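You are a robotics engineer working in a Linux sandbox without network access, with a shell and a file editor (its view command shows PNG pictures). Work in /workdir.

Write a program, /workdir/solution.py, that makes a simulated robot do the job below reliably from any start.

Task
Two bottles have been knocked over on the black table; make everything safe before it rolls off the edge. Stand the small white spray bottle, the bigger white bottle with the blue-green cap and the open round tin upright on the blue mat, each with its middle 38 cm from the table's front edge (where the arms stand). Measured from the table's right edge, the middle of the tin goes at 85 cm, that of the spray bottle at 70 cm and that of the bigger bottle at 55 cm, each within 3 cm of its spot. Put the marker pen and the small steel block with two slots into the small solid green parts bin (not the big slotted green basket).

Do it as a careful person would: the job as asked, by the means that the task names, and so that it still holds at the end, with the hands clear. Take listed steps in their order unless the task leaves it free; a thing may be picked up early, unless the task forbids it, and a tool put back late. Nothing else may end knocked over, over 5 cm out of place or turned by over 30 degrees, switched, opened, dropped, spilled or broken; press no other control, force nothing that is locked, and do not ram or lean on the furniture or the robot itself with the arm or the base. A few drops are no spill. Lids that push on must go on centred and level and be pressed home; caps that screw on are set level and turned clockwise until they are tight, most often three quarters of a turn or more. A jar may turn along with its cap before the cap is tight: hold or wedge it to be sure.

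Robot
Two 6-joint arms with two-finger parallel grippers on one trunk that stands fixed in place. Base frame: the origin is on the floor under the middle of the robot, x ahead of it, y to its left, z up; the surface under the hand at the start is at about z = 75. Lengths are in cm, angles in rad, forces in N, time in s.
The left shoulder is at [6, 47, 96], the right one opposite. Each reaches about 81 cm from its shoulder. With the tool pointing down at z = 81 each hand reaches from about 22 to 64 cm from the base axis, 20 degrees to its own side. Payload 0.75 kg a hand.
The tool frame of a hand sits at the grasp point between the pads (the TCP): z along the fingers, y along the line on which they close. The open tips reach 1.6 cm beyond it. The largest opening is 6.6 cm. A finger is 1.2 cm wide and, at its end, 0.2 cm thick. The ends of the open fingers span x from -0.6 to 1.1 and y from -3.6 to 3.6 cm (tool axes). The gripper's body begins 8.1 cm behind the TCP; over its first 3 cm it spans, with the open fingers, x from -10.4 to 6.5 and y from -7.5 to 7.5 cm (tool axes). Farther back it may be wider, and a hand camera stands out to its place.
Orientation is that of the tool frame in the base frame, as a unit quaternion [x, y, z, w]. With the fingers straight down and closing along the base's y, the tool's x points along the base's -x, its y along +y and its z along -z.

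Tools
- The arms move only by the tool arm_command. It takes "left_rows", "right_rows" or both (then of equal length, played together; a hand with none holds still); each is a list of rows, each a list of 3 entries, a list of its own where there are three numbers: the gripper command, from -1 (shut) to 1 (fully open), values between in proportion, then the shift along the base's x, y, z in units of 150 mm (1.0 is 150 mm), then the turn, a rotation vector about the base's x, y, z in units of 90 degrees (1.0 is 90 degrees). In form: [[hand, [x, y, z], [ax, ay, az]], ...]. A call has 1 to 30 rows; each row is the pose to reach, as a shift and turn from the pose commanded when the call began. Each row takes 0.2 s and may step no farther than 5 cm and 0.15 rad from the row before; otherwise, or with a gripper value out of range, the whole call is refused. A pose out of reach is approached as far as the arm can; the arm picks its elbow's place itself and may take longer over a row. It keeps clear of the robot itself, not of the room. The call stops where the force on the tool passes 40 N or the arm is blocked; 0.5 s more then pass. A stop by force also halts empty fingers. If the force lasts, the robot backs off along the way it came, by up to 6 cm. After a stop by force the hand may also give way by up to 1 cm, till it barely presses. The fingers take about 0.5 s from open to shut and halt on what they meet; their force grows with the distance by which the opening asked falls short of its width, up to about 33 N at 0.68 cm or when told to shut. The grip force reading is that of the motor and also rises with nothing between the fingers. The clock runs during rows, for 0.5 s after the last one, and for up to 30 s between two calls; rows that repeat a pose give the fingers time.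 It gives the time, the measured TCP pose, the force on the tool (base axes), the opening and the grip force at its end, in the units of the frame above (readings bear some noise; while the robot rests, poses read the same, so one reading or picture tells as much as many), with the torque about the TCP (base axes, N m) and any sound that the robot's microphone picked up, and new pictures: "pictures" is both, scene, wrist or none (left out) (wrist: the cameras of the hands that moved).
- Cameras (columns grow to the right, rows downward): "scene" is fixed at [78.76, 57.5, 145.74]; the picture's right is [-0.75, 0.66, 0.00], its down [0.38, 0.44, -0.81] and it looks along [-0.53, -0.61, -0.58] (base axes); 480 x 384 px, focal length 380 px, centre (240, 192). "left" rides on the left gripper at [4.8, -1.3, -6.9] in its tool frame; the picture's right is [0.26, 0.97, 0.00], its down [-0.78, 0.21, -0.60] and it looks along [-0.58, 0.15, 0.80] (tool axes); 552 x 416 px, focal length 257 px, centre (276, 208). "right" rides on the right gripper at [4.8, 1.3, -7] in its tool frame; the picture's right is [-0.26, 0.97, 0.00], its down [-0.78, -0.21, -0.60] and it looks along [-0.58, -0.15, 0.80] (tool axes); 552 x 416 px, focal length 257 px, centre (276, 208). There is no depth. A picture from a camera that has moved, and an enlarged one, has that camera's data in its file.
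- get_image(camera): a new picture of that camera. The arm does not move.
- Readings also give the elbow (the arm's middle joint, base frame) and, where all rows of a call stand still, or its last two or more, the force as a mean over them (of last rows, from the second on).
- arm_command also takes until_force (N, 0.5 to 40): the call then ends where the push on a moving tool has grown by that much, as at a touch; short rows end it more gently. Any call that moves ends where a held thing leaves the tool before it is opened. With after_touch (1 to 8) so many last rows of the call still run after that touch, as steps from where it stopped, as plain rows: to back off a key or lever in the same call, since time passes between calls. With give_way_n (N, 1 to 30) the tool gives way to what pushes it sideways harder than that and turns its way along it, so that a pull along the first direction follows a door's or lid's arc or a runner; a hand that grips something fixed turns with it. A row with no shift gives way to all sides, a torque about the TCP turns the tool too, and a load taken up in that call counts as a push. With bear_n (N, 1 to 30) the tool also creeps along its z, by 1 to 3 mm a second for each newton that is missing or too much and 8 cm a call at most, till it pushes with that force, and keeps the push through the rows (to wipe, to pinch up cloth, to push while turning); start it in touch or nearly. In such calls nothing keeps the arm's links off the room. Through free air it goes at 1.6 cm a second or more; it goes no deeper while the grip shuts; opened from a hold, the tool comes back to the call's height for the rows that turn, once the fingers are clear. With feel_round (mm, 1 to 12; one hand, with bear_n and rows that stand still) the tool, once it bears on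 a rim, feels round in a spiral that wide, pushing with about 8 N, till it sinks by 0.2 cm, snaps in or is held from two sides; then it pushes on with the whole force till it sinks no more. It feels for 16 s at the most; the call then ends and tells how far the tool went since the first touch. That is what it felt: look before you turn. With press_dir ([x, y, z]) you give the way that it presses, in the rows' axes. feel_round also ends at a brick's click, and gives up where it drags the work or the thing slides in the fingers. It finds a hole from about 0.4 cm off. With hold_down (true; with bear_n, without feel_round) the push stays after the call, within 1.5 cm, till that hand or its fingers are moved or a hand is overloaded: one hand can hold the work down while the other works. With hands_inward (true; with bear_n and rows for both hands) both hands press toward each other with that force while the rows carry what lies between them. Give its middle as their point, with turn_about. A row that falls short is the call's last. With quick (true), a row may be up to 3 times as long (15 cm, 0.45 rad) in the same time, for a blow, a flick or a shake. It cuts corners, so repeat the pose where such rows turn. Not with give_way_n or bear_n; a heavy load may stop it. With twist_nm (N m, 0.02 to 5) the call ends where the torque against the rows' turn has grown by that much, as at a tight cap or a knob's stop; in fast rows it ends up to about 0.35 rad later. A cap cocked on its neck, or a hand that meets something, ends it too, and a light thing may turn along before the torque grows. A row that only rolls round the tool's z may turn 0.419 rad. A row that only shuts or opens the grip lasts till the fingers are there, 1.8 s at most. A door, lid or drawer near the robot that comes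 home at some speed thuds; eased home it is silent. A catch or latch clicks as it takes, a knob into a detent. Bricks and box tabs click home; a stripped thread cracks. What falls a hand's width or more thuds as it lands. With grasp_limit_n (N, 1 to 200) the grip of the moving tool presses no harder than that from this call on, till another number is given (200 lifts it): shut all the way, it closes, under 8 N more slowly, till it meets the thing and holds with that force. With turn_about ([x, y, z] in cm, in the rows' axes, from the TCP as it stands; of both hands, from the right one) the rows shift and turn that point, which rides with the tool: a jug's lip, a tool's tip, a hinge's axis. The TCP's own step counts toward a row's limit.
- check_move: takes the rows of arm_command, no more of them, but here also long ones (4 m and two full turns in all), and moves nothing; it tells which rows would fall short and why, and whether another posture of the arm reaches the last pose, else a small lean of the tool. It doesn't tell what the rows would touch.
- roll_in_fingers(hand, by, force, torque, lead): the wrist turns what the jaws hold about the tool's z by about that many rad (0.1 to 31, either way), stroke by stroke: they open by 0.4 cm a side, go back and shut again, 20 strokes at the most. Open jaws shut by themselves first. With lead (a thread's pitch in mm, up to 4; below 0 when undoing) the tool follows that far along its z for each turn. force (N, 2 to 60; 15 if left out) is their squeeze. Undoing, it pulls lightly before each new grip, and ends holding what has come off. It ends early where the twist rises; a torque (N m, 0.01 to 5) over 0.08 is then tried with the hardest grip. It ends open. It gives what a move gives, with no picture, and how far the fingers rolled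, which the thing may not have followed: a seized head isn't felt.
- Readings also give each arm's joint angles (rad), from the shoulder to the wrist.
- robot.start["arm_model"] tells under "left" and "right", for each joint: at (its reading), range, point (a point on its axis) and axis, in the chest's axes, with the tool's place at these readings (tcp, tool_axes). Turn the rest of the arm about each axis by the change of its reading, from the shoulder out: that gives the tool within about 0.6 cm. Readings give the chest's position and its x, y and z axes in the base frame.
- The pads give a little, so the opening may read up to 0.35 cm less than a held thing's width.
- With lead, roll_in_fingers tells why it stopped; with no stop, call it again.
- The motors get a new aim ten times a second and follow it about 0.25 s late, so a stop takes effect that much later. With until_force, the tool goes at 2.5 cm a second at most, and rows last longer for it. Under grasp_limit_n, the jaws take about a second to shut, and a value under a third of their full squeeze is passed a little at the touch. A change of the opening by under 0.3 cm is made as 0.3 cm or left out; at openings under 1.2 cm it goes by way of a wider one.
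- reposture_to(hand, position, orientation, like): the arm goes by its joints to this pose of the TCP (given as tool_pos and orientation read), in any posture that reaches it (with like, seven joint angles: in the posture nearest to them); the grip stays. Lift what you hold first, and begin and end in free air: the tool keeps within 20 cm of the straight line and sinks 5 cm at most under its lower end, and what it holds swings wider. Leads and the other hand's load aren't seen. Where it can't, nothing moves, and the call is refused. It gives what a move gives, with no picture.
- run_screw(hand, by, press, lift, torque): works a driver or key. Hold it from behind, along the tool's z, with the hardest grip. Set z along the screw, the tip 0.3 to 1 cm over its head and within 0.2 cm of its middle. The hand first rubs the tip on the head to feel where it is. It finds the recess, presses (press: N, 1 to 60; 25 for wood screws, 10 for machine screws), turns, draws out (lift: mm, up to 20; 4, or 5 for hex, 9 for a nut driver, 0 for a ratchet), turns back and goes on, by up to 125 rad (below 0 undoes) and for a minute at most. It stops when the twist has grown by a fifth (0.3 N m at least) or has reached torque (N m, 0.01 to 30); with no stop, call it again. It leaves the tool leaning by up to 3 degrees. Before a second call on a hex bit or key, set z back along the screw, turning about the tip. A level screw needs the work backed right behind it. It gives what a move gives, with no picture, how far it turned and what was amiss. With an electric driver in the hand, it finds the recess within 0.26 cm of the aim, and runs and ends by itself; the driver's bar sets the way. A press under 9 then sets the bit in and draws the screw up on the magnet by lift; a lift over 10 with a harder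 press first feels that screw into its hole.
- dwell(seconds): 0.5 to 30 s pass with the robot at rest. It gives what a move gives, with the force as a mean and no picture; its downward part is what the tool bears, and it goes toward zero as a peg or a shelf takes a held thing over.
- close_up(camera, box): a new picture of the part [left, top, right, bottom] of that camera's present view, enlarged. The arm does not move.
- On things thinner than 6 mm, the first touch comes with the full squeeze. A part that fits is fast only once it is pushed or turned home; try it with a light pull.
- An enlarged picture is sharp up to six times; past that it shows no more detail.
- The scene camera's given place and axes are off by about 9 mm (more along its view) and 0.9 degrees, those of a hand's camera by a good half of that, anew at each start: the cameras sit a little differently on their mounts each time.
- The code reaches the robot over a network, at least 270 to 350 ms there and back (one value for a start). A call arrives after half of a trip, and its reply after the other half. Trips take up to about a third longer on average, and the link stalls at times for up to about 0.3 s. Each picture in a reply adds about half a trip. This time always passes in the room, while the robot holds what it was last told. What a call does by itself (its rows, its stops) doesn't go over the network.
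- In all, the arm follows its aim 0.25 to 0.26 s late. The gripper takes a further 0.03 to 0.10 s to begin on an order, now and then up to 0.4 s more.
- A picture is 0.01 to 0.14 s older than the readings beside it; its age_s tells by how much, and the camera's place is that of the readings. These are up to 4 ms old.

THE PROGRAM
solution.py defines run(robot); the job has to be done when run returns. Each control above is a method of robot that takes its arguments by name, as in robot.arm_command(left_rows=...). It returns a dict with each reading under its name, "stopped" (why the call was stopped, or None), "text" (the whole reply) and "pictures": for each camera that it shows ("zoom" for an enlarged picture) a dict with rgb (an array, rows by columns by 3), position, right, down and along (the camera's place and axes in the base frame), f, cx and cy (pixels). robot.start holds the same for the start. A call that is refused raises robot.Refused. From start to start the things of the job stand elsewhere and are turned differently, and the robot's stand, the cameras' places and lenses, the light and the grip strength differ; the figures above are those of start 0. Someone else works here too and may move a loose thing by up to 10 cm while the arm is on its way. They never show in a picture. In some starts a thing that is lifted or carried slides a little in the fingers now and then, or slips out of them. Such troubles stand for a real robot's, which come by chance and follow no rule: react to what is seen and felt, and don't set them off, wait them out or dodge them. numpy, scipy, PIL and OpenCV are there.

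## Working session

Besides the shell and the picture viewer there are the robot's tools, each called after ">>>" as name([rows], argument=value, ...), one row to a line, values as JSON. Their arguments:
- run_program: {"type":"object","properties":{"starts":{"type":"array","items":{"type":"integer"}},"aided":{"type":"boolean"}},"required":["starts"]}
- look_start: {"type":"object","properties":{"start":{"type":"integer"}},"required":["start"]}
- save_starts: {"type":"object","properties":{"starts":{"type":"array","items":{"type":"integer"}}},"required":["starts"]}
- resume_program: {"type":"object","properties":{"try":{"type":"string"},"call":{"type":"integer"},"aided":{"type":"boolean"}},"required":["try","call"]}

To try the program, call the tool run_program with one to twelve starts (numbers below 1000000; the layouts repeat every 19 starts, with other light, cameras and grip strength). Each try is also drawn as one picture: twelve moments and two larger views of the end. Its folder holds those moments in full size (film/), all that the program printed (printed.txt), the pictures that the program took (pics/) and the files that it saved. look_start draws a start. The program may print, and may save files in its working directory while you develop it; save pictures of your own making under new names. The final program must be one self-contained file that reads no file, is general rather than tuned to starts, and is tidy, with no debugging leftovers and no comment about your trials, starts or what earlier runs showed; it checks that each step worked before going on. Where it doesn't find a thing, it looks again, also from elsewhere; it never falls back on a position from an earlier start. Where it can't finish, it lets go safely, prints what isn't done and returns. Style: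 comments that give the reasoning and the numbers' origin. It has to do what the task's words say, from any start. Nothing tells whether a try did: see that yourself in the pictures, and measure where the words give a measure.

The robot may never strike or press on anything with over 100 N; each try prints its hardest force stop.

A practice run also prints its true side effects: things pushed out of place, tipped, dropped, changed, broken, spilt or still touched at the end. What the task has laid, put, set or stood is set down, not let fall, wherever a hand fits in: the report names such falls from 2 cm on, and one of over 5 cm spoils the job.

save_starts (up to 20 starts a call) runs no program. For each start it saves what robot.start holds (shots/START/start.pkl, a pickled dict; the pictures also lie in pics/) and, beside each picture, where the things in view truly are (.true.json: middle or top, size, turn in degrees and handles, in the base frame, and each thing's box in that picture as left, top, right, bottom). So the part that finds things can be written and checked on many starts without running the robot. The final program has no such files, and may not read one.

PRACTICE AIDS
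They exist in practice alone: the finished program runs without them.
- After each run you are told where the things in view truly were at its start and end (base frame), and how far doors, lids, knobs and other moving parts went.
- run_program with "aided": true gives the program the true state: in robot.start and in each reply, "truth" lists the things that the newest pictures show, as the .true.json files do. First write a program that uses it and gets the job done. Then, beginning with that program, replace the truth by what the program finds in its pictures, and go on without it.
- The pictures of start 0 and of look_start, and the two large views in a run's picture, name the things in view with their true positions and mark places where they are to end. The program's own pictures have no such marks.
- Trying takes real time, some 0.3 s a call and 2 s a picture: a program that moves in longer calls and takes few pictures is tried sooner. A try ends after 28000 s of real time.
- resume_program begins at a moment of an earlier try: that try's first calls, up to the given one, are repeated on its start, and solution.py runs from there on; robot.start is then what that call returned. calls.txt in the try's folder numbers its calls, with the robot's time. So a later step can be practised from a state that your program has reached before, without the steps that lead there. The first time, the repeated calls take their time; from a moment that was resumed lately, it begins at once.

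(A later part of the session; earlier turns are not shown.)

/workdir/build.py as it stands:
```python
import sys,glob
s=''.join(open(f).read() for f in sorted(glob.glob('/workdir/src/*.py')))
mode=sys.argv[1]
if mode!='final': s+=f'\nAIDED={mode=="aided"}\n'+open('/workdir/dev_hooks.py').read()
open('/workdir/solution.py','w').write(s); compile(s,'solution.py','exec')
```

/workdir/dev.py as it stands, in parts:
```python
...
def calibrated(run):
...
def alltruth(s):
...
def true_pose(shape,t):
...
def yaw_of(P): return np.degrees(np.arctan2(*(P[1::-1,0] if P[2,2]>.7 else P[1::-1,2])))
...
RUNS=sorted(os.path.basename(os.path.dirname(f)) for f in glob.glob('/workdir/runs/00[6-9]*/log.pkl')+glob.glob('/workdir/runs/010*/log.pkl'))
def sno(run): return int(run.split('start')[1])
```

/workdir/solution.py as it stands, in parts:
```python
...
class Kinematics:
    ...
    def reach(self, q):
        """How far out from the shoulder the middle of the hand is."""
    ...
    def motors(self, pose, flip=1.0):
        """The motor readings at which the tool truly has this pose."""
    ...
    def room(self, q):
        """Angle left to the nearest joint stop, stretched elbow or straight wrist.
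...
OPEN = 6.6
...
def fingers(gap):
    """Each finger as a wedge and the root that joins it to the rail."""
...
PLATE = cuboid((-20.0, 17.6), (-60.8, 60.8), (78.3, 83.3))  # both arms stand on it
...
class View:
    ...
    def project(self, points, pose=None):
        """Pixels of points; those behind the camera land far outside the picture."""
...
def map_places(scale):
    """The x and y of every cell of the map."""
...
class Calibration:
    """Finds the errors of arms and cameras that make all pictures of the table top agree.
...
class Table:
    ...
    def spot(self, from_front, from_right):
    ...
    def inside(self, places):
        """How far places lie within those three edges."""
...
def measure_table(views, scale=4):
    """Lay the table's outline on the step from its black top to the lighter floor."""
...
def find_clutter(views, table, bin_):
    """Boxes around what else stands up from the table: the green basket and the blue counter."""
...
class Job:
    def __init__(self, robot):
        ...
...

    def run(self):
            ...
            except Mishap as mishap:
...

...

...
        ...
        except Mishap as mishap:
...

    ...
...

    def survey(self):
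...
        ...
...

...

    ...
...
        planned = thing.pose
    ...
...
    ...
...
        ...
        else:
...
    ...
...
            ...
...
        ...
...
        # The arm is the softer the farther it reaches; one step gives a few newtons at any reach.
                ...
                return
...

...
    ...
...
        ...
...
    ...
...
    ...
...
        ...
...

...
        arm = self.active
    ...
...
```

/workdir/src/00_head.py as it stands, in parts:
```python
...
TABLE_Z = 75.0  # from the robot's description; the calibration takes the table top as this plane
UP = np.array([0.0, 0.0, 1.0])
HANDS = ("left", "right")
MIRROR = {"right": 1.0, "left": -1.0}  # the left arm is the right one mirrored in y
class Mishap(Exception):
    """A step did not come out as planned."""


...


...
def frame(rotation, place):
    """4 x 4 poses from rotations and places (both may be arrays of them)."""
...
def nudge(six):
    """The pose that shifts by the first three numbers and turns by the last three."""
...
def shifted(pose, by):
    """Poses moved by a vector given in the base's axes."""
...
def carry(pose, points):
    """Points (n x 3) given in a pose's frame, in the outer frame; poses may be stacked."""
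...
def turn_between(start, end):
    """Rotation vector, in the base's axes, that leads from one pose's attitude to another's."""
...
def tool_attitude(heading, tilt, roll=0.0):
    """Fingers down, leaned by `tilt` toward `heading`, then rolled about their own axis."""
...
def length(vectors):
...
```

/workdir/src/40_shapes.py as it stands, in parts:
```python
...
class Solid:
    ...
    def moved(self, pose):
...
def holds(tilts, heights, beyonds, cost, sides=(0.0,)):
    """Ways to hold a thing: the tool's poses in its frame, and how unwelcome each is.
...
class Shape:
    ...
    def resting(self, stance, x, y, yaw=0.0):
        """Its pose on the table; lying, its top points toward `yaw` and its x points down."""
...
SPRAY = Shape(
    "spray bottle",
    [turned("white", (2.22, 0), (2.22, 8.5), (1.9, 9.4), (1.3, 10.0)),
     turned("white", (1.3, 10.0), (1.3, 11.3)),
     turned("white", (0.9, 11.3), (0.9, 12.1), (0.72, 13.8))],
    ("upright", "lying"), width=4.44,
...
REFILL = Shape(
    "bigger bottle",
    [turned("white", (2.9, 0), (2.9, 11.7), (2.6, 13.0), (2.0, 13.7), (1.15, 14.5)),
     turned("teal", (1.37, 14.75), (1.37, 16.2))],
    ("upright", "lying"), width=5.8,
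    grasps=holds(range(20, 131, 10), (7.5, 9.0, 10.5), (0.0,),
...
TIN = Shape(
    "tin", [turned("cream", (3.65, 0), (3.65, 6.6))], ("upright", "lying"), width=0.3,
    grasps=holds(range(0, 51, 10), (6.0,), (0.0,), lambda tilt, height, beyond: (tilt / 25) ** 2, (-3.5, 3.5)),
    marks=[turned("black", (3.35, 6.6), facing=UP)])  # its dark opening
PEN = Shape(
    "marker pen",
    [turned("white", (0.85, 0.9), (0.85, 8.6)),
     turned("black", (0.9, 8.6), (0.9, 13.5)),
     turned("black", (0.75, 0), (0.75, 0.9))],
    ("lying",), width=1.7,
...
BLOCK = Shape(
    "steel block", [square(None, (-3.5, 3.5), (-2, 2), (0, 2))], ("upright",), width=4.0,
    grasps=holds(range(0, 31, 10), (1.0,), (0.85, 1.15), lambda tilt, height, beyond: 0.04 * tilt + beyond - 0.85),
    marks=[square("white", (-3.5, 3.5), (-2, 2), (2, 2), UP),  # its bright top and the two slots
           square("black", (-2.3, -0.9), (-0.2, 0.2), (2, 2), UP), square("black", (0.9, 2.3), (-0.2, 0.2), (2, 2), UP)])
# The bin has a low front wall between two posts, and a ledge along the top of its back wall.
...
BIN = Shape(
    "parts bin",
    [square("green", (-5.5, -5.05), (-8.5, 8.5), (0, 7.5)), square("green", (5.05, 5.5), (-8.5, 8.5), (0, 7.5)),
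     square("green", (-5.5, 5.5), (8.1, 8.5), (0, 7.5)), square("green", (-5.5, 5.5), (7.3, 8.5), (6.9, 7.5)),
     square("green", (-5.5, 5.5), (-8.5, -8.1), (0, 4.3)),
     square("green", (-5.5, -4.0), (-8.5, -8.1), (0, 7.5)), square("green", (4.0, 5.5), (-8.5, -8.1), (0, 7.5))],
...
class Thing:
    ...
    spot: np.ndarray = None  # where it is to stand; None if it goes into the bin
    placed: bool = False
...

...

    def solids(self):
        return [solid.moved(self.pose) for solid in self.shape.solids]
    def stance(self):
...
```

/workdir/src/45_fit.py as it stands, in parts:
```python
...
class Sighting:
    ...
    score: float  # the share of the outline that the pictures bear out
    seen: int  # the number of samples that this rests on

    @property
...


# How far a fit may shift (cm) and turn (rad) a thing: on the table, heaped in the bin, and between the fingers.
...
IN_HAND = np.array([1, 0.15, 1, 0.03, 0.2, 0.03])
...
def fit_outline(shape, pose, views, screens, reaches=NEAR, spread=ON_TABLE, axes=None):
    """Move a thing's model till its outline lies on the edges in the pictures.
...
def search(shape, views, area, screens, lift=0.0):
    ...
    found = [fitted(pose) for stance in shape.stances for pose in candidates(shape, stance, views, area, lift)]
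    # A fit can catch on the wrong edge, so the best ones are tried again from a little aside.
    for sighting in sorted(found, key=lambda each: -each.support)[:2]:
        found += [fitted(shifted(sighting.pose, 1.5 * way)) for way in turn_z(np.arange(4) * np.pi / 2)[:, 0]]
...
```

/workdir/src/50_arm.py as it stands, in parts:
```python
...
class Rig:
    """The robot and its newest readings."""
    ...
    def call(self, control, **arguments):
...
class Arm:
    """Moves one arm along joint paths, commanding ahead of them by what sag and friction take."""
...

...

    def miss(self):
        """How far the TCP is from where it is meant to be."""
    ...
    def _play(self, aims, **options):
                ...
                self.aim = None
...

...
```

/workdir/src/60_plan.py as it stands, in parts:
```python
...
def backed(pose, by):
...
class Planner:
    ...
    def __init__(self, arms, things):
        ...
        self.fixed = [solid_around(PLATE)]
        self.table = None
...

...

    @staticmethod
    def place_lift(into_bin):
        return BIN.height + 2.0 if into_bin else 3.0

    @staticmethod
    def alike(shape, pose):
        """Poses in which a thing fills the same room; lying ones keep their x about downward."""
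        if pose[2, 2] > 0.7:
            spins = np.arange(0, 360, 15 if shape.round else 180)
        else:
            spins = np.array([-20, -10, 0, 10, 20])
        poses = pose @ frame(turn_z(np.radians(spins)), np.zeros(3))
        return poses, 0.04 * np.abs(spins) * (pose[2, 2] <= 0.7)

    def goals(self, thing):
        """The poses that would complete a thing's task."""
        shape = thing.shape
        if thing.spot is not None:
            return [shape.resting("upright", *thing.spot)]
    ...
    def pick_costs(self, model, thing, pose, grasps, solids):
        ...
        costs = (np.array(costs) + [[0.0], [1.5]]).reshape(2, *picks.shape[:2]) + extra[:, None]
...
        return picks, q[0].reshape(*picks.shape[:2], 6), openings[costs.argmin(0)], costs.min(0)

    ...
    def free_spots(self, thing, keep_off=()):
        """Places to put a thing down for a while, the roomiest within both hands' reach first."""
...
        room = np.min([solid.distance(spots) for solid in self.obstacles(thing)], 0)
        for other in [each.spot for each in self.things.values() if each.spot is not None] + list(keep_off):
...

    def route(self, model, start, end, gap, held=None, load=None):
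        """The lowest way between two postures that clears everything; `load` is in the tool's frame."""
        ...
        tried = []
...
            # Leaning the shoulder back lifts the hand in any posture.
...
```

```bash
cd /workdir && python - <<'E'
s=open('src/45_fit.py').read()
s=s.replace('''    seen: int  # the number of samples that this rests on

''','''    seen: int  # the number of samples that this rests on

    @property
    def support(self):
        """For ranking: chance edges give a sample up to about 0.3, so only what is above that counts."""
        return (self.score - 0.3) * self.seen

''')
s=s.replace("key=lambda each: -each.score)","key=lambda each: -each.support)")
s=s.replace("    # A fit can catch on the wrong edge","    # A fit can catch on the wrong edge")
open('src/45_fit.py','w').write(s)

s=open('src/40_shapes.py').read()
s=s.replace('''    placed: bool = False

''','''    placed: bool = False
    hint: np.ndarray = None  # where to look first while its pose is not known
    searches: int = 0  # for it, in vain and in a row
    alarms: int = 0  # how often it seemed to be gone but was not
    tries: int = 0

    def lose(self, near=None):
        """Forget its pose; it is thought to be near there, or near the place given."""
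        if self.pose is not None or near is not None:
            self.hint = self.pose[:3, 3] if near is None else near
        self.pose, self.placed = None, False

''')
open('src/40_shapes.py','w').write(s)

s=open('src/00_head.py').read()
s=s.replace('''    """A step did not come out as planned."""
''','''    """A step did not come out as planned."""


class Dropped(Mishap):
    """The held thing has left the fingers."""
''')
open('src/00_head.py','w').write(s)

s=open('src/50_arm.py').read()
s=s.replace('''                raise Mishap(f"the {self.hand} arm stopped: {reply['stopped']}")''','''                kind = Dropped if "left the tool" in reply["stopped"] else Mishap
                raise kind(f"the {self.hand} arm stopped: {reply['stopped']}")''')
s=s.replace('''    def miss(self):''','''    def holds(self, shape):
        """Whether the shut fingers stand as far apart as this thing is wide; the pads give a little."""
        return max(shape.width - 0.7, 0.1) < self.gap < shape.width + 0.5

    def miss(self):''')
open('src/50_arm.py','w').write(s)

s=open('src/60_plan.py').read()
s=s.replace("self.table = None  # its front, right and left edge","self.table = None\n        self.shunned = []  # tool poses on the way to which the hand met something")
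s=s.replace('''        front, right, left = self.table
        spots = np.array([(x, y, TABLE_Z + 3) for x in np.arange(max(front + 8, 26), 50, 3)
                          for y in np.arange(right + 12, left - 12, 3)])
''','''        # They keep 8 cm from the front edge and the plate, and off the right end, where the scale lies.
        spots = np.array([(x, y, TABLE_Z + 3) for x in np.arange(max(self.table.front + 8, 26), 50, 3)
                          for y in np.arange(self.table.right + 24, self.table.left - 12, 3)])
''')
s=s.replace('''        return picks, q[0].reshape''','''        for failed in self.shunned:
            costs += 3.0 * (length(carry(picks, PALM_POINTS[::40]) - carry(failed, PALM_POINTS[::40])).max(-1) < 6)
        return picks, q[0].reshape''')
s=s.replace('''        for level, roll_span in itertools.product((0, 6, 9, 11.5, 15, 20, 25, 32), ((0, 1), (0.5, 1), (0, 0.5))):''','''        # While a thing's place is unknown, the way has to pass over the tallest of them.
        unknown = [thing for thing in self.things.values() if thing.pose is None and thing is not held]
        levels = ([] if unknown else [0, 6, 9, 11.5, 15]) + [20, 25, 32]
        for level, roll_span in itertools.product(levels, ((0, 1), (0.5, 1), (0, 0.5))):''')
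s=s.replace('''    def route(self, model''','''    @staticmethod
    def viewpoints(arm, point):
        """Postures from which the hand's camera looks at a point from different sides, the nearest first."""
        grid = np.array(list(itertools.product(range(0, 360, 30), (0, 15, 30))))
        outward = np.arctan2(*(point - arm.model.shoulder)[1::-1])
        attitudes = tool_attitude(outward, np.radians(grid[:, 1]), np.radians(grid[:, 0]))
        # The point then lies 25 cm ahead of the TCP, in the part of the picture that the fingers leave free.
        poses = frame(attitudes, np.append(point[:2], TABLE_Z + 2) - attitudes @ [-5.0, 0, 25.0])
        q = arm.model.motors(poses)
        fit = (arm.model.room(q) > 0.1) & (poses[:, 2, 3] > TABLE_Z + 21)
        q, eyes = q[fit], carry(poses[fit], np.array([[4.8, 0, -7.0]]))[:, 0]
        chosen = []
        for index in np.argsort(np.abs(q - arm.q).sum(1)):
            if all(length(eyes[index] - eyes[other]) > 10 for other in chosen):
                chosen.append(index)
        return q[chosen]

    def route(self, model''')
open('src/60_plan.py','w').write(s)
E
cat > src/70_eyes.py <<'E'
# ------------------------------------------------------------------------------------- looking
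def rivals(shape, pose):
    """Other poses whose outline shares long edges with this one's, so that a fit could not tell."""
    if shape is BIN or shape.round and pose[2, 2] > 0.7:
        return []
    axis = pose[:3, 2 if shape.round else 0]
    others = [shifted(pose, by * axis) for by in (-7.5, -5.0, -2.5, 2.5, 5.0, 7.5)]
    if shape is PEN:
        # Its black cap hardly shows on the black table, so it may lie end for end about its white barrel.
        others.append(pose @ frame(np.diag([1.0, -1, -1]), 2 * shape.solids[0].pose[:3, 3]))
    return others


class Eyes:
    """Takes the pictures and keeps the things' poses in line with them."""

    # Scores: the things reach about 0.6 to 0.9 (bottles in the hand's shade 0.35), other edges mostly under 0.3.
    FOUND, SURE, DOUBTFUL = 0.58, 0.5, 0.38
    ENOUGH = 25  # samples, which is about a third of an outline

    def __init__(self, rig, calibration, planner):
        self.rig, self.calibration, self.planner, self.things = rig, calibration, planner, planner.things
        self.overview = next(view for view in rig.views(rig.robot.start) if view.camera == "scene")

    def _take(self, control, **arguments):
        view, = self.rig.views(self.rig.call(control, **arguments))
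        self.calibration.place(view)
        return view

    def wrist(self, hand):
        return self._take("get_image", camera=hand)

    def scene(self, middle, width):
        """An enlarged picture of `width` cm around a point, from the fixed camera."""
        view = self.overview
        size = np.array(view.rgb.shape[1::-1])
        half = size / 2 * np.clip(width * view.f / view.depth(middle) / size[0], 0.2, 1)
        centre = np.clip(view.project(middle), half, size - half)
        return self._take("close_up", camera="scene", box=[int(edge) for edge in (*(centre - half), *(centre + half))])

    def screens(self, thing):
        """All that could hide a thing."""
        others = [other for other in self.things.values() if other is not thing and other.pose is not None]
        return self.planner.fixed + [solid for other in others for solid in other.solids()]

    def in_bin(self, points):
        bin_ = self.things[BIN].pose
        if bin_ is None:
            return np.zeros(points.shape[:-1], bool)
        return (np.abs((points[..., :2] - bin_[:2, 3]) @ bin_[:2, :2]) < BIN_INSIDE).all(-1)

    def note(self, thing, pose):
        """Take a pose as known, and with it whether the thing is where the task wants it."""
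        thing.pose, thing.searches = pose, 0
        if thing.spot is not None:
            # Half of the 3 cm allowed is left for the error of the measurement.
            thing.placed = thing.stance() == "upright" and length(pose[:2, 3] - thing.spot) < 1.5
        elif thing.shape is not BIN:
            thing.placed = bool(self.in_bin(pose[:3, 3]))

    def _vacant(self, thing, pose):
        """Whether nothing else is known to fill the room of this pose."""
        points, solids = carry(pose, thing.shape.points), Thing(thing.shape, pose).solids()
        return (all(solid.distance(points).min() > -1.2 for solid in self.planner.fixed)
                and not any(solid.distance(other.pose[:3, 3]) < -0.3 or any(
                    each.distance(points).min() < -0.6 for each in other.solids())
                    for other in self.things.values() if other is not thing and other.pose is not None
                    for solid in solids[:1]))

    def find(self, things, views, reach=np.inf):
        """Search the table for things, within `reach` of their hints."""
        places, found = map_places(2), []
        open_ = (self.planner.table.inside(places) > -1) & (places[..., 0] > PLATE[..., 0].max()) & ~self.in_bin(places)
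        for thing in things:
            area = open_ if thing.hint is None else open_ & (length(places - thing.hint[:2]) < reach)
            found += [(each, thing) for each in search(thing.shape, views, area, self.screens(thing))]
        # White things resemble each other, so the clearest sightings claim their places first.
        clearest = {thing: max([each.score for each, owner in found if owner is thing], default=0) for thing in things}
        for sighting, thing in sorted(found, key=lambda pair: (-clearest[pair[1]], -pair[0].support)):
            if thing.pose is None and self._convincing(sighting) and self._vacant(thing, sighting.pose):
                if thing.hint is not None and length(sighting.pose[:3, 3] - thing.hint) < 1:
                    thing.alarms += 1
                self.note(thing, sighting.pose)
        for thing in things:
            if thing.pose is None and thing.shape in (PEN, BLOCK):
                self.find_in_bin(thing, views, self.FOUND)

    def _convincing(self, sighting):
        return sighting.score >= self.FOUND and sighting.seen >= 2 * self.ENOUGH

    def find_in_bin(self, thing, views, least):
        """Whether a thing shows in the bin; the block may lean on the pen there."""
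        lifts = (BIN_FLOOR,) if thing.shape is PEN else (BIN_FLOOR, BIN_FLOOR + 1.2)
        found = [each for lift in lifts
                 for each in search(thing.shape, views, self.in_bin(map_places(2)), self.screens(thing), lift)
                 if each.score >= least and each.seen >= self.ENOUGH and self.in_bin(each.pose[:3, 3])]
        if found:
            self.note(thing, max(found, key=lambda each: each.support).pose)
        return bool(found)

    def _best_fit(self, thing, pose, others, views, **freedom):
        """The fit from a pose, unless one from the other poses is clearly better."""
        screens = self.screens(thing)
        own = fit_outline(thing.shape, pose, views, screens, **freedom)
        fits = [fit_outline(thing.shape, other, views, screens, **freedom) for other in others]
        fits = [each for each in fits if each.score > self.DOUBTFUL and each.support > 1.1 * abs(own.support) + 2]
        return max(fits, key=lambda each: each.support, default=own)

    def check(self, thing, view, refine=False):
        """Whether a thing is still at its place, as far as a view shows; if not, it is lost.

        With `refine`, the view is close enough to improve the pose.
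        """
        def sight(view):
            return self._best_fit(thing, thing.pose, rivals(thing.shape, thing.pose), [view])

        def shift(sighting):
            return length(sighting.pose[:3, 3] - thing.pose[:3, 3])

        first = sight(view)
        if first.seen >= self.ENOUGH and first.score >= self.SURE and shift(first) < 1.5:
            if refine:
                thing.pose = first.pose
            return True
        if first.seen < self.ENOUGH and not refine:
            return True
        # In doubt the fixed camera is a second witness.
        witnesses = [each for each in (first, sight(self.scene(thing.pose[:3, 3], 35))) if each.seen >= self.ENOUGH]
        scores = [each.score * (shift(each) < 2 or thing.alarms > 1) for each in witnesses]
        if not scores or np.mean(scores) >= self.DOUBTFUL * 0.7 ** thing.alarms:
            return True
        print(f"The {thing.shape.name} is not where it was.")
        thing.lose()
        return False

    def check_all(self, view, but=None):
        """Check all things that stand free in a view; tells whether none is lost."""
        return all([self.check(thing, view) for thing in self.things.values()
                    if thing is not but and thing.pose is not None and not (thing.placed and thing.spot is None)])

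    def watch(self):
        """Check with the fixed camera that nothing has moved."""
        places = np.array([thing.pose[:3, 3] for thing in self.things.values() if thing.pose is not None])
        if len(places):
            self.check_all(self.scene((places.min(0) + places.max(0)) / 2, length(np.ptp(places, axis=0)) + 15))

    def in_hand(self, arm, thing, views):
        """The pose of the held thing, which may have slid or swung between the fingers."""
        tool, pose = arm.pose, thing.pose
        slips = [(x, 0, z, 0, turn, 0) for x, z, turn in itertools.product((-1.5, 0, 1.5), (0, 1.5), (-0.25, 0, 0.25))]
        others = [tool @ nudge(slip) @ np.linalg.inv(tool) @ pose for slip in slips] + rivals(thing.shape, pose)
        sighting = self._best_fit(thing, pose, others, views, spread=IN_HAND, axes=tool)
        return sighting.pose if sighting.score > self.DOUBTFUL and sighting.seen >= self.ENOUGH else pose


E
python - <<'E'
s=open('/workdir/src/40_shapes.py').read()
s=s.replace("BIN_FLOOR = 0.4\n","BIN_FLOOR, BIN_INSIDE = 0.4, np.array([5.0, 8.0])\n")
open('/workdir/src/40_shapes.py','w').write(s)
E
cat > src/80_job.py <<'E'
# ------------------------------------------------------------------------------------ the job
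FROM_FRONT = 38.0
FROM_RIGHT = {SPRAY: 70.0, REFILL: 55.0, TIN: 85.0}
ORDER = (SPRAY, REFILL, TIN, PEN, BLOCK)
# Poses of the right hand for looking over the table: x, y, z, heading, tilt and roll in degrees.
# They work every joint, which the calibration needs. The first is also where an idle arm waits.
SURVEY = [(26, -62, 108, 0, -12, 0), (22, -24, 110, 10, -6, 0), (24, -6, 110, 20, 0, 0),
          (42, -8, 108, 45, 20, 135), (50, -8, 102, 75, 45, 110), (44, -46, 108, 0, 10, 160),
          (50, -25, 102, -10, 45, -110), (40, -30, 112, 25, 10, -70)]
SURVEY_SHIFTS = np.array([(0, 0, 0), (-2, -5, 3), (3, -2, -2)])  # each further tour looks from elsewhere


class Job:
    def __init__(self, robot):
        self.rig = Rig(robot)
        self.calibration = Calibration(robot.start)
        self.arms = {hand: Arm(self.rig, hand, self.calibration.arms[hand]) for hand in HANDS}
        self.things = {shape: Thing(shape) for shape in ORDER + (BIN,)}
        self.planner = Planner(self.arms, self.things)
        self.eyes = Eyes(self.rig, self.calibration, self.planner)
        self.active = self.arms["left"]  # the arm that has to be parked before the other one moves
        self.held = self.grasp = None  # the thing in its fingers, and the tool's pose in that thing's frame
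        self.tours = 0

    def run(self):
        # Five moves do the job; the rest is for detours and for trying again.
        for _ in range(30):
            try:
                if not self.step():
                    break
            except Mishap as mishap:
                print(f"Trouble: {mishap}.")
                self.recover(mishap)
        self.finish()

    def step(self):
        """Do the next thing that is needed; False once there is none."""
        if self.planner.table is None:
            return self.survey()
        self.eyes.watch()
        for thing in self.things.values():
            while thing.pose is None and thing.searches < 3:
                self.locate(thing)
        for shape in ORDER:
            thing = self.things[shape]
            has_goal = thing.spot is not None or self.things[BIN].pose is not None
            if thing.pose is not None and not thing.placed and thing.tries < 6 and has_goal:
                move = self.planner.next_move(thing)
                if move:
                    thing.tries += 1
                    self.move(*move)
                    return True
        # The last look is taken with the hands out of the way.
        parking = self.active is not None
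        self.park()
        return parking

    def finish(self):
        try:
            if self.held:
                self.let_go()
            self.park()
        except Mishap as mishap:
            print(f"The hand could not be parked: {mishap}.")
        undone = [self.things[shape] for shape in ORDER if not self.things[shape].placed]
        for thing in undone:
            print(f"Not done: the {thing.shape.name} " + ("was not found." if thing.pose is None else "is not in its place."))
        if not undone:
            print("All five things are in their places.")

    # ---- getting about
    @staticmethod
    def survey_posture(arm, index, shift=0):
        mirror, pose = MIRROR[arm.hand], np.array(SURVEY[index], float)
        attitude = tool_attitude(*np.radians(pose[3:]) * [mirror, 1, mirror])
        return arm.model.motors(frame(attitude, (pose[:3] + shift) * [1, mirror, 1]))

    def travel(self, arm, posture):
        if self.active is not arm:
            self.park()
        self.active = arm
        load = self.held and carry(np.linalg.inv(self.grasp), self.held.shape.points)
        path = self.planner.route(arm.model, arm.q, posture, max(arm.gap, arm.opening), self.held, load)
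        arm.follow(path, 12.0 if self.held else 18.0)

    def park(self):
        if self.active:
            self.travel(self.active, self.survey_posture(self.active, 0))
            self.active = None

    # ---- finding the things
    def look_from(self, arm, postures):
        views = []
        for posture in postures:
            self.travel(arm, posture)
            if arm.opening < OPEN:
                arm.grip(OPEN)
            views.append(self.eyes.wrist(arm.hand))
        return views

    def tour(self):
        """Pictures of the whole table from both hands and from the fixed camera."""
        shift, views = SURVEY_SHIFTS[self.tours % len(SURVEY_SHIFTS)], []
        self.tours += 1
        for arm in (self.arms["right"], self.arms["left"]):
            views += self.look_from(arm, [self.survey_posture(arm, index, shift) for index in range(len(SURVEY))])
        self.park()
        return views + [self.eyes.scene(np.array([40, y, TABLE_Z + 3]), 62) for y in (-36, 0, 36)]

    def survey(self):
        """Calibrate, measure the table and find the things; False if it is no use trying again."""
        views = (self.rig.views(self.rig.robot.start) if self.tours == 0 else []) + self.tour()
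        table = self.planner.table = measure_table(views) if self.calibration.fit(views) else None
        if table is None:
            print("The pictures did not give the table's edges.")
            return self.tours < len(SURVEY_SHIFTS)
        for shape, distance in FROM_RIGHT.items():
            self.things[shape].spot = table.spot(FROM_FRONT, distance)
        self.eyes.find(list(self.things.values()), views)
        self.planner.fixed += find_clutter(views, table, self.things[BIN].pose)
        return True

    def locate(self, thing):
        """Look for a lost thing: from above the place where it was, and failing that all over the table."""
        thing.searches += 1
        if thing.hint is None or thing.searches > 1:
            self.eyes.find([each for each in self.things.values() if each.pose is None], self.tour())
            return
        arms = sorted(self.arms.values(), key=lambda arm: length(arm.model.shoulder - thing.hint) - 15 * (arm is self.active))
        views = []
        for posture in self.planner.viewpoints(arms[0], thing.hint)[:3]:
            views += self.look_from(arms[0], [posture]) + [self.eyes.scene(thing.hint, 50)]
            if len(views) > 2 and thing.pose is None:
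                self.eyes.find([thing], views, 22.0)
            if thing.pose is not None:
                return

    # ---- one move
    def move(self, thing, plan):
        arm = self.arms[plan.hand]
        if self.approach(arm, thing, plan):
            self.take(arm, thing)
            self.deliver(arm, thing, plan.stopover, plan.place)

    def approach(self, arm, thing, plan):
        """Bring the open fingers round a thing, looking at each stage; False if something has moved."""
        planned = thing.pose
        self.travel(arm, arm.model.motors(backed(plan.pick, BACK)))
        arm.grip(plan.opening)
        try:
            for stage, back in enumerate((BACK, 6.0, 3.0, 0.0)):
                if stage:
                    arm.straight(backed(thing.pose @ np.linalg.inv(planned) @ plan.pick, back))
                arm.settle()
                view = self.eyes.wrist(arm.hand)
                there = self.eyes.check(thing, view, refine=True) and (stage > 0 or self.eyes.check_all(view, but=thing))
                # The plan's clearances allow for a correction of about a centimetre.
                if not there or length(thing.pose[:3, 3] - planned[:3, 3]) > 1.2:
                    arm.straight(backed(arm.pose, BACK - back))
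                    return False
        except Mishap:
            self.planner.shunned.append(plan.pick)
            thing.lose()
            raise
        return True

    def take(self, arm, thing):
        """Shut the fingers on a thing and lift it."""
        # The fingers centre the thing between them as they shut.
        self.grasp = np.linalg.inv(thing.pose) @ arm.pose
        across = self.grasp[:3, 1] @ self.grasp[:3, 3] * (thing.shape is not TIN)
        self.grasp = shifted(self.grasp, -across * self.grasp[:3, 1])
        self.held, thing.placed = thing, False
        arm.grip(0.0)
        self.check_hold(arm)
        arm.straight(shifted(arm.pose, Planner.PICK_LIFT * UP))
        self.check_hold(arm)

    def check_hold(self, arm):
        """Make sure by the fingers' gap that the thing is still held, and move its pose along."""
        if not arm.holds(self.held.shape):
            raise Dropped(f"the fingers are {arm.gap:.1f} cm apart, which does not fit the {self.held.shape.name}")
        self.held.pose = arm.pose @ np.linalg.inv(self.grasp)

    def deliver(self, arm, thing, wish, place=None):
        """Take the held thing to the pose wished (None for its goal), set it down and look at it."""
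        shape, bin_ = thing.shape, self.things[BIN]
        into_bin = wish is None and thing.spot is None
        for _ in range(4):
            if place is None:
                place, into_bin = self.planner.onward(arm, thing, self.grasp, wish)
            above = shifted(place, Planner.place_lift(into_bin) * UP)
            self.travel(arm, arm.model.motors(above))
            arm.settle()
            self.check_hold(arm)
            views = [self.eyes.wrist(arm.hand), self.eyes.scene(place[:3, 3], 45)]
            thing.pose = self.eyes.in_hand(arm, thing, views)
            self.grasp = np.linalg.inv(thing.pose) @ arm.pose
            if into_bin:
                self.eyes.check(bin_, views[0], refine=True)
            if not self.eyes.check_all(views[1], but=thing) or bin_.pose is None:
                self.eyes.find([each for each in self.things.values() if each.pose is None], views, 15.0)
            # What the pictures showed gives a better place; a small correction is made on the way down.
            first = place
            place, into_bin = self.planner.onward(arm, thing, self.grasp, wish)
            if length(place[:3, 3] - first[:3, 3]) < 1.5 and length(turn_between(first, place)) < 0.15:
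                break
        else:
            raise Mishap(f"the {shape.name} keeps shifting")
        self.lower(arm, place, into_bin)
        arm.grip(Planner.release_gap(shape, into_bin))
        self.held = None
        arm.straight(backed(arm.pose, BACK))
        self.inspect(arm, thing, into_bin)

    def lower(self, arm, place, into_bin):
        """Go down in steps till the hand lags: the thing then rests."""
        arm.straight(shifted(place, Planner.place_lift(into_bin) * UP))
        if into_bin:
            # Just inside the rim, make sure that the way is free and the bin still there.
            arm.straight(shifted(place, (BIN.height - 2) * UP))
            arm.settle(0.3, 1.0)
            if not self.eyes.check(self.things[BIN], self.eyes.wrist(arm.hand)):
                raise Mishap("the bin has been moved")
        # The block may meet the pen, 1.8 cm above the bin's floor.
        doubt = 3.0 if into_bin and self.held.shape is BLOCK else 1.2
        arm.straight(shifted(place, doubt * UP))
        free = arm.miss()[2]
        if free > 0.9:
            raise Mishap(f"the {self.held.shape.name} met something on its way down")
        # The arm is the softer the farther it reaches; one step gives a few newtons at any reach.
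        step = 0.009 * arm.model.reach(arm.q)
        for height in np.arange(doubt - step, -2.5, -step):
            arm.straight(shifted(place, height * UP))
            self.check_hold(arm)
            if arm.miss()[2] - free > 0.9 * step:
                arm.straight(shifted(place, (height + 0.7 * step) * UP))
                return
        raise Mishap(f"the {self.held.shape.name} met no support")

    def inspect(self, arm, thing, into_bin):
        """See how a thing has come to rest; if that does not show, it is lost and will be looked for."""
        view, released = self.eyes.wrist(arm.hand), thing.pose
        if into_bin:
            thing.lose()
            self.eyes.find_in_bin(thing, [view], Eyes.SURE)
            return
        heading = released[:3, 2 if thing.stance() == "lying" else 0]
        thing.pose = thing.shape.resting(thing.stance(), *released[:2, 3], np.arctan2(heading[1], heading[0]))
        if self.eyes.check(thing, view, refine=True):
            self.eyes.note(thing, thing.pose)

    # ---- when something goes wrong
    def recover(self, mishap):
        """Come back to empty fingers in free air."""
        arm, thing = self.active, self.held
        try:
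            if thing and not isinstance(mishap, Dropped) and arm.holds(thing.shape):
                self.put_aside(arm, thing)
            elif thing:
                self.release(arm)
            elif arm and arm.pose[2, 3] < TABLE_Z + 20:
                arm.straight(backed(arm.pose, BACK))
        except Mishap as further:
            print(f"More trouble: {further}.")
            if self.held:
                self.finish_holding(further)

    def put_aside(self, arm, thing):
        """Lift the held thing clear of what it met and set it down at a free place."""
        in_bin = self.eyes.in_bin(arm.pose[:3, 3])
        arm.straight(shifted(arm.pose, Planner.place_lift(in_bin) * UP))
        self.check_hold(arm)
        self.deliver(arm, thing, next(self.planner.stopovers(thing), None))

    def finish_holding(self, mishap):
        try:
            if isinstance(mishap, Dropped):
                self.release(self.active)
            else:
                self.let_go()
        except Mishap as further:
            print(f"The hand is stuck: {further}.")

    def let_go(self):
        """As a last resort, lower the held thing right where it is till it rests, and let go."""
        arm = self.active
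        start = arm.pose
        for depth in np.arange(0.5, start[2, 3] - TABLE_Z, 0.5):
            arm.straight(shifted(start, -depth * UP))
            if arm.miss()[2] > 0.8:
                break
        self.release(arm)

    def release(self, arm):
        """Open the fingers and withdraw; the thing may have fallen or rolled, so it has to be looked for."""
        thing, self.held = self.held, None
        thing.lose(arm.pose[:3, 3])
        arm.grip(Planner.release_gap(thing.shape, self.eyes.in_bin(arm.pose[:3, 3])))
        arm.straight(backed(arm.pose, BACK))


def run(robot):
    Job(robot).run()
E
cat > dev_hooks.py <<'E'

# ======================================================================= development hooks
import pickle as _pickle, time as _time, traceback as _tb, inspect as _inspect
_LOG=[]; _OUT=open('dbg.txt','w'); _JOB=[None]; _CLOCK=[0]
np.set_printoptions(precision=2,suppress=True,linewidth=220)
def dbg(*a): _print(f'{_CLOCK[0]:6.1f}',*a,file=_OUT,flush=True)
_call=Rig.call
def _c(self,control,**k):
    r=_call(self,control,**k); _CLOCK[0]=r.get('clock',_CLOCK[0]); j=_JOB[0]
    if r.get('stopped'): dbg('STOPPED',r['stopped'])
    if 'thud' in r.get('text','') or 'sound' in r: dbg('SOUND',r.get('sound'),[l for l in r['text'].splitlines() if 'thud' in l])
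    e={a:b for a,b in r.items() if a!='text'}; tag=control
    if r.get('pictures'):
        names=[f.function for f in _inspect.stack(0)]
        tag=('zoom' if control=='close_up' else 'survey') if 'survey' in names else next(n for n in names if n in('check','watch','locate','approach','deliver','lower','inspect'))
        e['belief']={sh.name:(t.pose,t.placed) for sh,t in j.things.items()}; e['held']=j.held and j.held.shape.name; e['grasp']=j.grasp; e['current']=getattr(j,'current',None)
        dbg('  PIC',sum(len(x.get('pictures',())) for _,x in _LOG),tag,list(r['pictures']))
    _LOG.append((tag,e)); return r
Rig.call=_c
_play=Arm._play
def _p(self,aims,**k):
    try: _play(self,aims,**k)
    finally:
        r=_LOG[-1][1]
        dbg('     ',self.hand[0],len(aims),'at',self.pose[:3,3],'miss',self.miss(),'gap',self.gap,'F',r.get(self.hand+'_force'))
Arm._play=_p
_move=Job.move
def _m(self,thing,plan):
    self.current=thing.shape.name
    dbg('MOVE',thing.shape.name,thing.pose[:3,3],thing.stance(),plan.hand,'cost %.1f t%.0f open %.1f'%(plan.cost,np.degrees(np.arccos(-plan.grasp[2,2])),plan.opening),'stop',None if plan.stopover is None else plan.stopover[:3,3]); _move(self,thing,plan)
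Job.move=_m
_lower=Job.lower
def _l(self,arm,place,*a):
    dbg('LOWER'); r=_lower(self,arm,place,*a); dbg('TOUCH at',(arm.pose-place)[:3,3]); return r
Job.lower=_l
_bf=Eyes._best_fit
def _b(self,thing,pose,others,views,**k):
    f=_bf(self,thing,pose,others,views,**k)
    if f.seen: dbg('    fit','HAND' if k else '',thing.shape.name,views[0].camera,'%.2f/%d'%(f.score,f.seen),(f.pose-pose)[:3,3],'%.0f deg'%np.degrees(length(turn_between(pose,f.pose))))
    return f
Eyes._best_fit=_b
_search=search
def search(shape,views,*a):
    F=_search(shape,views,*a); dbg('    search',shape.name,len(views),*['%.2f/%d%s'%(f.score,f.seen,np.round(f.pose[:3,3],1)) for i,f in enumerate(F) if all(length((f.pose-g.pose)[:3,3])>1 for g in F[:i])][:3]); return F
_note=Eyes.note
def _n(self,thing,pose): _note(self,thing,pose); dbg('NOTE',thing.shape.name,pose[:3,3],thing.stance(),'placed',thing.placed,thing.spot)
Eyes.note=_n
_print=print
def print(*a,**k): _print(*a,**k); dbg('PRINT',*a)
def run(robot):
    _LOG.append(('start',robot.start)); _JOB[0]=j=Job(robot); t=_time.process_time()
    try: j.run()
    except Exception: dbg(_tb.format_exc()); raise
    finally:
        dbg('END cpu',_time.process_time()-t); _pickle.dump(_LOG,open('log.pkl','wb')); _pickle.dump(j.calibration.values,open('values.pkl','wb'))
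E
python build.py dev && python -m pyflakes solution.py 2>/dev/null | head; python t9.py 010_start19 010_start20 010_start32 007_start5
cat > t20.py <<'E'
from dev import *
class R: pass
for run in sys.argv[1:] or RUNS:
    st,V,C=calibrated(run); S=[v for v in V if v.tag in('start','survey','zoom')]; T=alltruth(sno(run))
    r=R(); r.start=st; j=Job(r); j.planner.table=measure_table(S); j.eyes.find(list(j.things.values()),S); o=[]
    for sh,t in j.things.items():
        P=true_pose(sh,T)
        o.append('none' if t.pose is None else '%.1f/%.0f'%(length((t.pose-P)[:3,3]),0 if sh.round and P[2,2]>.7 else (yaw_of(t.pose)-yaw_of(P)+90)%(180 if sh is BLOCK else 360)-90))
    print(run.ljust(12),*o,len(find_clutter(S,j.planner.table,j.things[BIN].pose)))
E
python t20.py
```

```text
010_start19  0.91/0.53   0.85/0.34   0.83/0.46   0.68/0.66   0.83/0.48   0.79/0.72   8.6s
010_start20  0.88/0.42   0.88/0.32   0.86/0.56   0.75/0.61   0.84/0.54   0.77/0.74   8.2s
010_start32  0.92/0.39   0.84/0.47   0.83/0.56   0.63/0.49   0.90/0.56   0.78/0.67   7.7s
007_start5   0.89/0.39   0.83/0.32   0.84/0.53   0.82/0.57   0.62/0.55   0.81/0.72   8.0s
006_start2   0.1/0 0.2/0 0.2/0 0.2/-1 0.1/0 0.0/-1 3
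006_start6   0.8/0 0.8/-1 0.9/0 0.7/-1 0.7/-1 0.8/-1 3
007_start10  0.2/-0 0.4/0 0.3/0 0.5/2 0.4/0 0.4/-0 2
007_start13  0.6/0 0.4/0 0.9/0 0.4/-1 0.4/0 0.2/-0 2
007_start14  0.4/0 0.5/0 0.3/0 0.4/-0 0.5/0 0.7/-1 3
007_start18  0.5/-1 0.6/0 0.3/0 0.5/-2 0.5/-1 0.9/-1 2
007_start3   0.5/0 0.3/0 0.4/0 0.4/1 0.4/-0 0.2/0 2
007_start5   0.2/0 0.1/0 0.3/0 0.3/-0 0.1/-0 0.1/0 2
008_start4   0.4/0 0.2/0 0.5/0 0.2/1 0.3/-0 0.2/0 2
009_start3   0.3/0 0.2/0 0.3/0 0.2/-1 0.2/-0 0.1/0 2
010_start19  0.6/-0 0.4/0 0.5/0 0.0/-2 0.4/1 0.4/1 3
010_start20  0.1/0 0.2/0 0.1/0 0.2/-2 0.1/0 0.2/-1 3
010_start21  0.1/0 0.1/0 0.2/0 0.2/1 0.1/0 0.1/-1 3
010_start23  0.4/0 0.2/0 0.5/0 0.3/-0 0.3/-0 0.1/0 3
010_start24  0.3/0 0.3/0 0.2/0 0.4/-0 0.3/-0 0.2/-0 2
010_start25  0.9/0 0.9/-1 1.0/0 0.7/-1 0.7/-1 0.8/-0 2
010_start28  0.6/0 0.3/0 0.3/0 0.3/3 0.3/0 0.2/-0 4
010_start29  0.3/-0 0.4/0 0.3/0 0.4/2 0.3/0 0.4/-0 2
010_start31  0.3/0 0.3/0 0.3/0 0.2/-2 0.3/1 0.1/0 3
010_start32  1.0/0 0.8/0 1.2/0 1.0/-2 0.8/0 0.5/1 2
010_start37  0.5/-1 0.7/0 0.3/0 0.5/-2 0.5/-1 0.8/-1 2
```

```bash
cd /workdir && python build.py dev && wc -l solution.py
```

```text
1917 solution.py
```

>>> run_program(starts=[38,39,41])

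```text
start 38: the program ran to its end; ended at 401 s after 263 calls; force stops 0; side effects: none; picture: runs/011_start38/film.png
truly, at the start (base frame, cm): white spray bottle middle [45.6, -1.7, 77.1], turned -103.0 degrees; blue mat top [59.0, 0.0, 75.0], turned -90.0 degrees; refill bottle middle [39.0, -18.2, 82.9], turned -90.0 degrees; cream tin middle [33.2, 27.0, 78.3], turned 172.0 degrees; gauge block middle [24.7, -11.9, 76.0], turned 52.0 degrees; green spare bin middle [29.6, -30.5, 78.7], turned 61.0 degrees; marker pen middle [26.5, -1.6, 75.8], turned 90.0 degrees; refill cap middle [39.0, -18.2, 90.4], turned -90.0 degrees; counter key middle [47.9, -39.0, 80.8], slid to -0.0 (shut 0.0, open 0.6); spray head middle [46.5, -1.9, 77.1], turned -103.0 degrees; spray button middle [52.8, -3.3, 77.1], slid to -0.0 (shut 0.0, open 0.5); tally counter middle [47.5, -39.0, 77.3], turned -90.0 degrees; reset knob middle [47.7, -41.9, 78.0], turned to -0.0 degrees (shut 0.0, open 360.0)
truly, at the end (base frame, cm): white spray bottle middle [56.6, 3.4, 80.4], turned -75.0 degrees; blue mat top [59.0, 0.0, 75.0], turned -90.0 degrees; refill bottle middle [56.4, -11.6, 82.9], turned -120.0 degrees; cream tin middle [56.0, 18.6, 78.3], turned -176.0 degrees; gauge block middle [30.8, -30.9, 78.1], turned 60.0 degrees; green spare bin middle [29.7, -30.5, 78.8], turned 61.0 degrees; marker pen middle [30.4, -30.6, 76.2], turned -28.0 degrees; parts scale tare button middle [46.4, -62.3, 76.9], slid to -0.0 (shut 0.0, open 0.2); counter key middle [47.9, -39.0, 80.8], slid to -0.0 (shut 0.0, open 0.6); reset knob middle [47.7, -41.9, 78.0], turned to -0.0 degrees (shut 0.0, open 360.0); parts scale middle [55.0, -56.8, 75.9], turned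 -90.0 degrees; tally counter middle [47.5, -39.0, 77.3], turned -90.0 degrees
truly, parts that move: counter key slides from 0 (shut) to 6 (open) mm: -0 at the start, -0 to -0 on the way, -0 at the end; spray button slides from 0 (shut) to 5 (open) mm: -0 at the start, -0 to -0 on the way, -0 at the end; reset knob turns from 0 (shut) to 360 (open) degrees: -0 at the start, -0 to -0 on the way, -0 at the end; parts scale tare button slides from 0 (shut) to 2 (open) mm: -0 at the start, -0 to -0 on the way, -0 at the end
Trouble: there is no place to set the spray bottle down.
More trouble: there is no place to set the spray bottle down.
All five things are in their places.

start 39: the program ran to its end; ended at 389 s after 239 calls; force stops 0; side effects: none; picture: runs/011_start39/film.png
truly, at the start (base frame, cm): white spray bottle middle [36.9, 10.3, 80.4], turned -90.0 degrees; blue mat top [59.0, 10.0, 75.0], turned -90.0 degrees; refill bottle middle [39.0, -8.2, 82.9], turned -90.0 degrees; cream tin middle [34.7, 29.8, 78.3], turned -25.0 degrees; gauge block middle [35.3, 3.0, 76.0], turned 117.0 degrees; green spare bin middle [26.2, -37.1, 78.7], turned 90.0 degrees; marker pen middle [41.2, 19.4, 75.8], turned -153.0 degrees; spray button middle [36.9, 10.3, 87.8], slid to -0.0 (shut 0.0, open 0.5); spray head middle [36.9, 10.3, 81.3], turned -90.0 degrees; refill cap middle [39.0, -8.2, 90.4], turned -90.0 degrees; parts scale tare button middle [46.4, -52.3, 76.9], slid to -0.0 (shut 0.0, open 0.2); counter key middle [47.9, -29.0, 80.8], slid to -0.0 (shut 0.0, open 0.6); reset knob middle [47.7, -31.9, 78.0], turned to -0.0 degrees (shut 0.0, open 360.0); parts scale middle [55.0, -46.8, 75.9], turned -90.0 degrees; tally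 counter middle [47.5, -29.0, 77.3], turned -90.0 degrees
truly, at the end (base frame, cm): white spray bottle middle [56.2, 14.0, 80.4], turned -61.0 degrees; blue mat top [59.0, 10.0, 75.0], turned -90.0 degrees; refill bottle middle [56.6, -1.5, 82.9], turned -90.0 degrees; cream tin middle [56.2, 28.6, 78.3], turned -17.0 degrees; gauge block middle [27.3, -37.1, 78.1], turned 90.0 degrees; green spare bin middle [26.1, -37.2, 78.8], turned 90.0 degrees; marker pen middle [26.8, -37.2, 76.2], turned -2.0 degrees; parts scale tare button middle [46.4, -52.3, 76.9], slid to -0.0 (shut 0.0, open 0.2)
truly, parts that move: spray button slides from 0 (shut) to 5 (open) mm: -0 at the start, -0 to -0 on the way, -0 at the end; parts scale tare button slides from 0 (shut) to 2 (open) mm: -0 at the start, -0 to -0 on the way, -0 at the end; counter key slides from 0 (shut) to 6 (open) mm: -0 at the start, -0 to -0 on the way, -0 at the end; reset knob turns from 0 (shut) to 360 (open) degrees: -0 at the start, -0 to -0 on the way, -0 at the end
All five things are in their places.

start 41: the program ran to its end; ended at 418 s after 255 calls; force stops 0; side effects: none; picture: runs/011_start41/film.png
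truly, at the start (base frame, cm): white spray bottle middle [38.5, 10.7, 77.2], turned -57.0 degrees; blue mat top [54.0, 5.0, 75.0], turned -90.0 degrees; refill bottle middle [34.0, -13.2, 82.9], turned -90.0 degrees; cream tin middle [28.3, 23.5, 78.3], turned 117.0 degrees; gauge block middle [39.8, -19.7, 76.0], turned -91.0 degrees; green spare bin middle [27.0, -40.2, 78.7], turned -151.0 degrees; marker pen middle [33.8, 2.4, 75.9], turned 124.0 degrees; refill cap middle [34.0, -13.2, 90.4], turned -90.0 degrees; spray head middle [39.3, 11.2, 77.1], turned -57.0 degrees; spray button middle [44.7, 14.7, 77.1], slid to -0.0 (shut 0.0, open 0.5); counter key middle [42.9, -34.0, 80.8], slid to -0.0 (shut 0.0, open 0.6); tally counter middle [42.5, -34.0, 77.3], turned -90.0 degrees
truly, at the end (base frame, cm): white spray bottle middle [51.6, 8.6, 80.4], turned -120.0 degrees; blue mat top [54.0, 5.0, 75.0], turned -90.0 degrees; refill bottle middle [51.7, -6.1, 82.9], turned -75.0 degrees; cream tin middle [28.3, 23.5, 78.3], turned 117.0 degrees; gauge block middle [28.4, -40.0, 77.5], turned -150.0 degrees; green spare bin middle [26.9, -40.2, 78.7], turned -151.0 degrees; marker pen middle [26.3, -40.1, 76.2], turned 121.0 degrees; parts scale tare button middle [41.4, -57.3, 76.9], slid to -0.0 (shut 0.0, open 0.2); parts scale middle [50.0, -51.8, 75.9], turned -90.0 degrees; reset knob middle [42.7, -36.9, 78.0], turned to -0.0 degrees (shut 0.0, open 360.0); counter key middle [42.9, -34.0, 80.8], slid to -0.0 (shut 0.0, open 0.6)
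truly, parts that move: spray button slides from 0 (shut) to 5 (open) mm: -0 at the start, -0 to -0 on the way, -0 at the end; counter key slides from 0 (shut) to 6 (open) mm: -0 at the start, -0 to -0 on the way, -0 at the end; parts scale tare button slides from 0 (shut) to 2 (open) mm: -0 at the start, -0 to -0 on the way, -0 at the end; reset knob turns from 0 (shut) to 360 (open) degrees: -0 at the start, -0 to -0 on the way, -0 at the end
Trouble: the left hand is 2.2 cm off its way.
Trouble: the left hand is 1.7 cm off its way.
Trouble: the left hand is 2.0 cm off its way.
Trouble: the left hand is 2.5 cm off its way.
Trouble: the left hand is 2.4 cm off its way.
Trouble: the left hand is 2.7 cm off its way.
Not done: the tin is not in its place.
```

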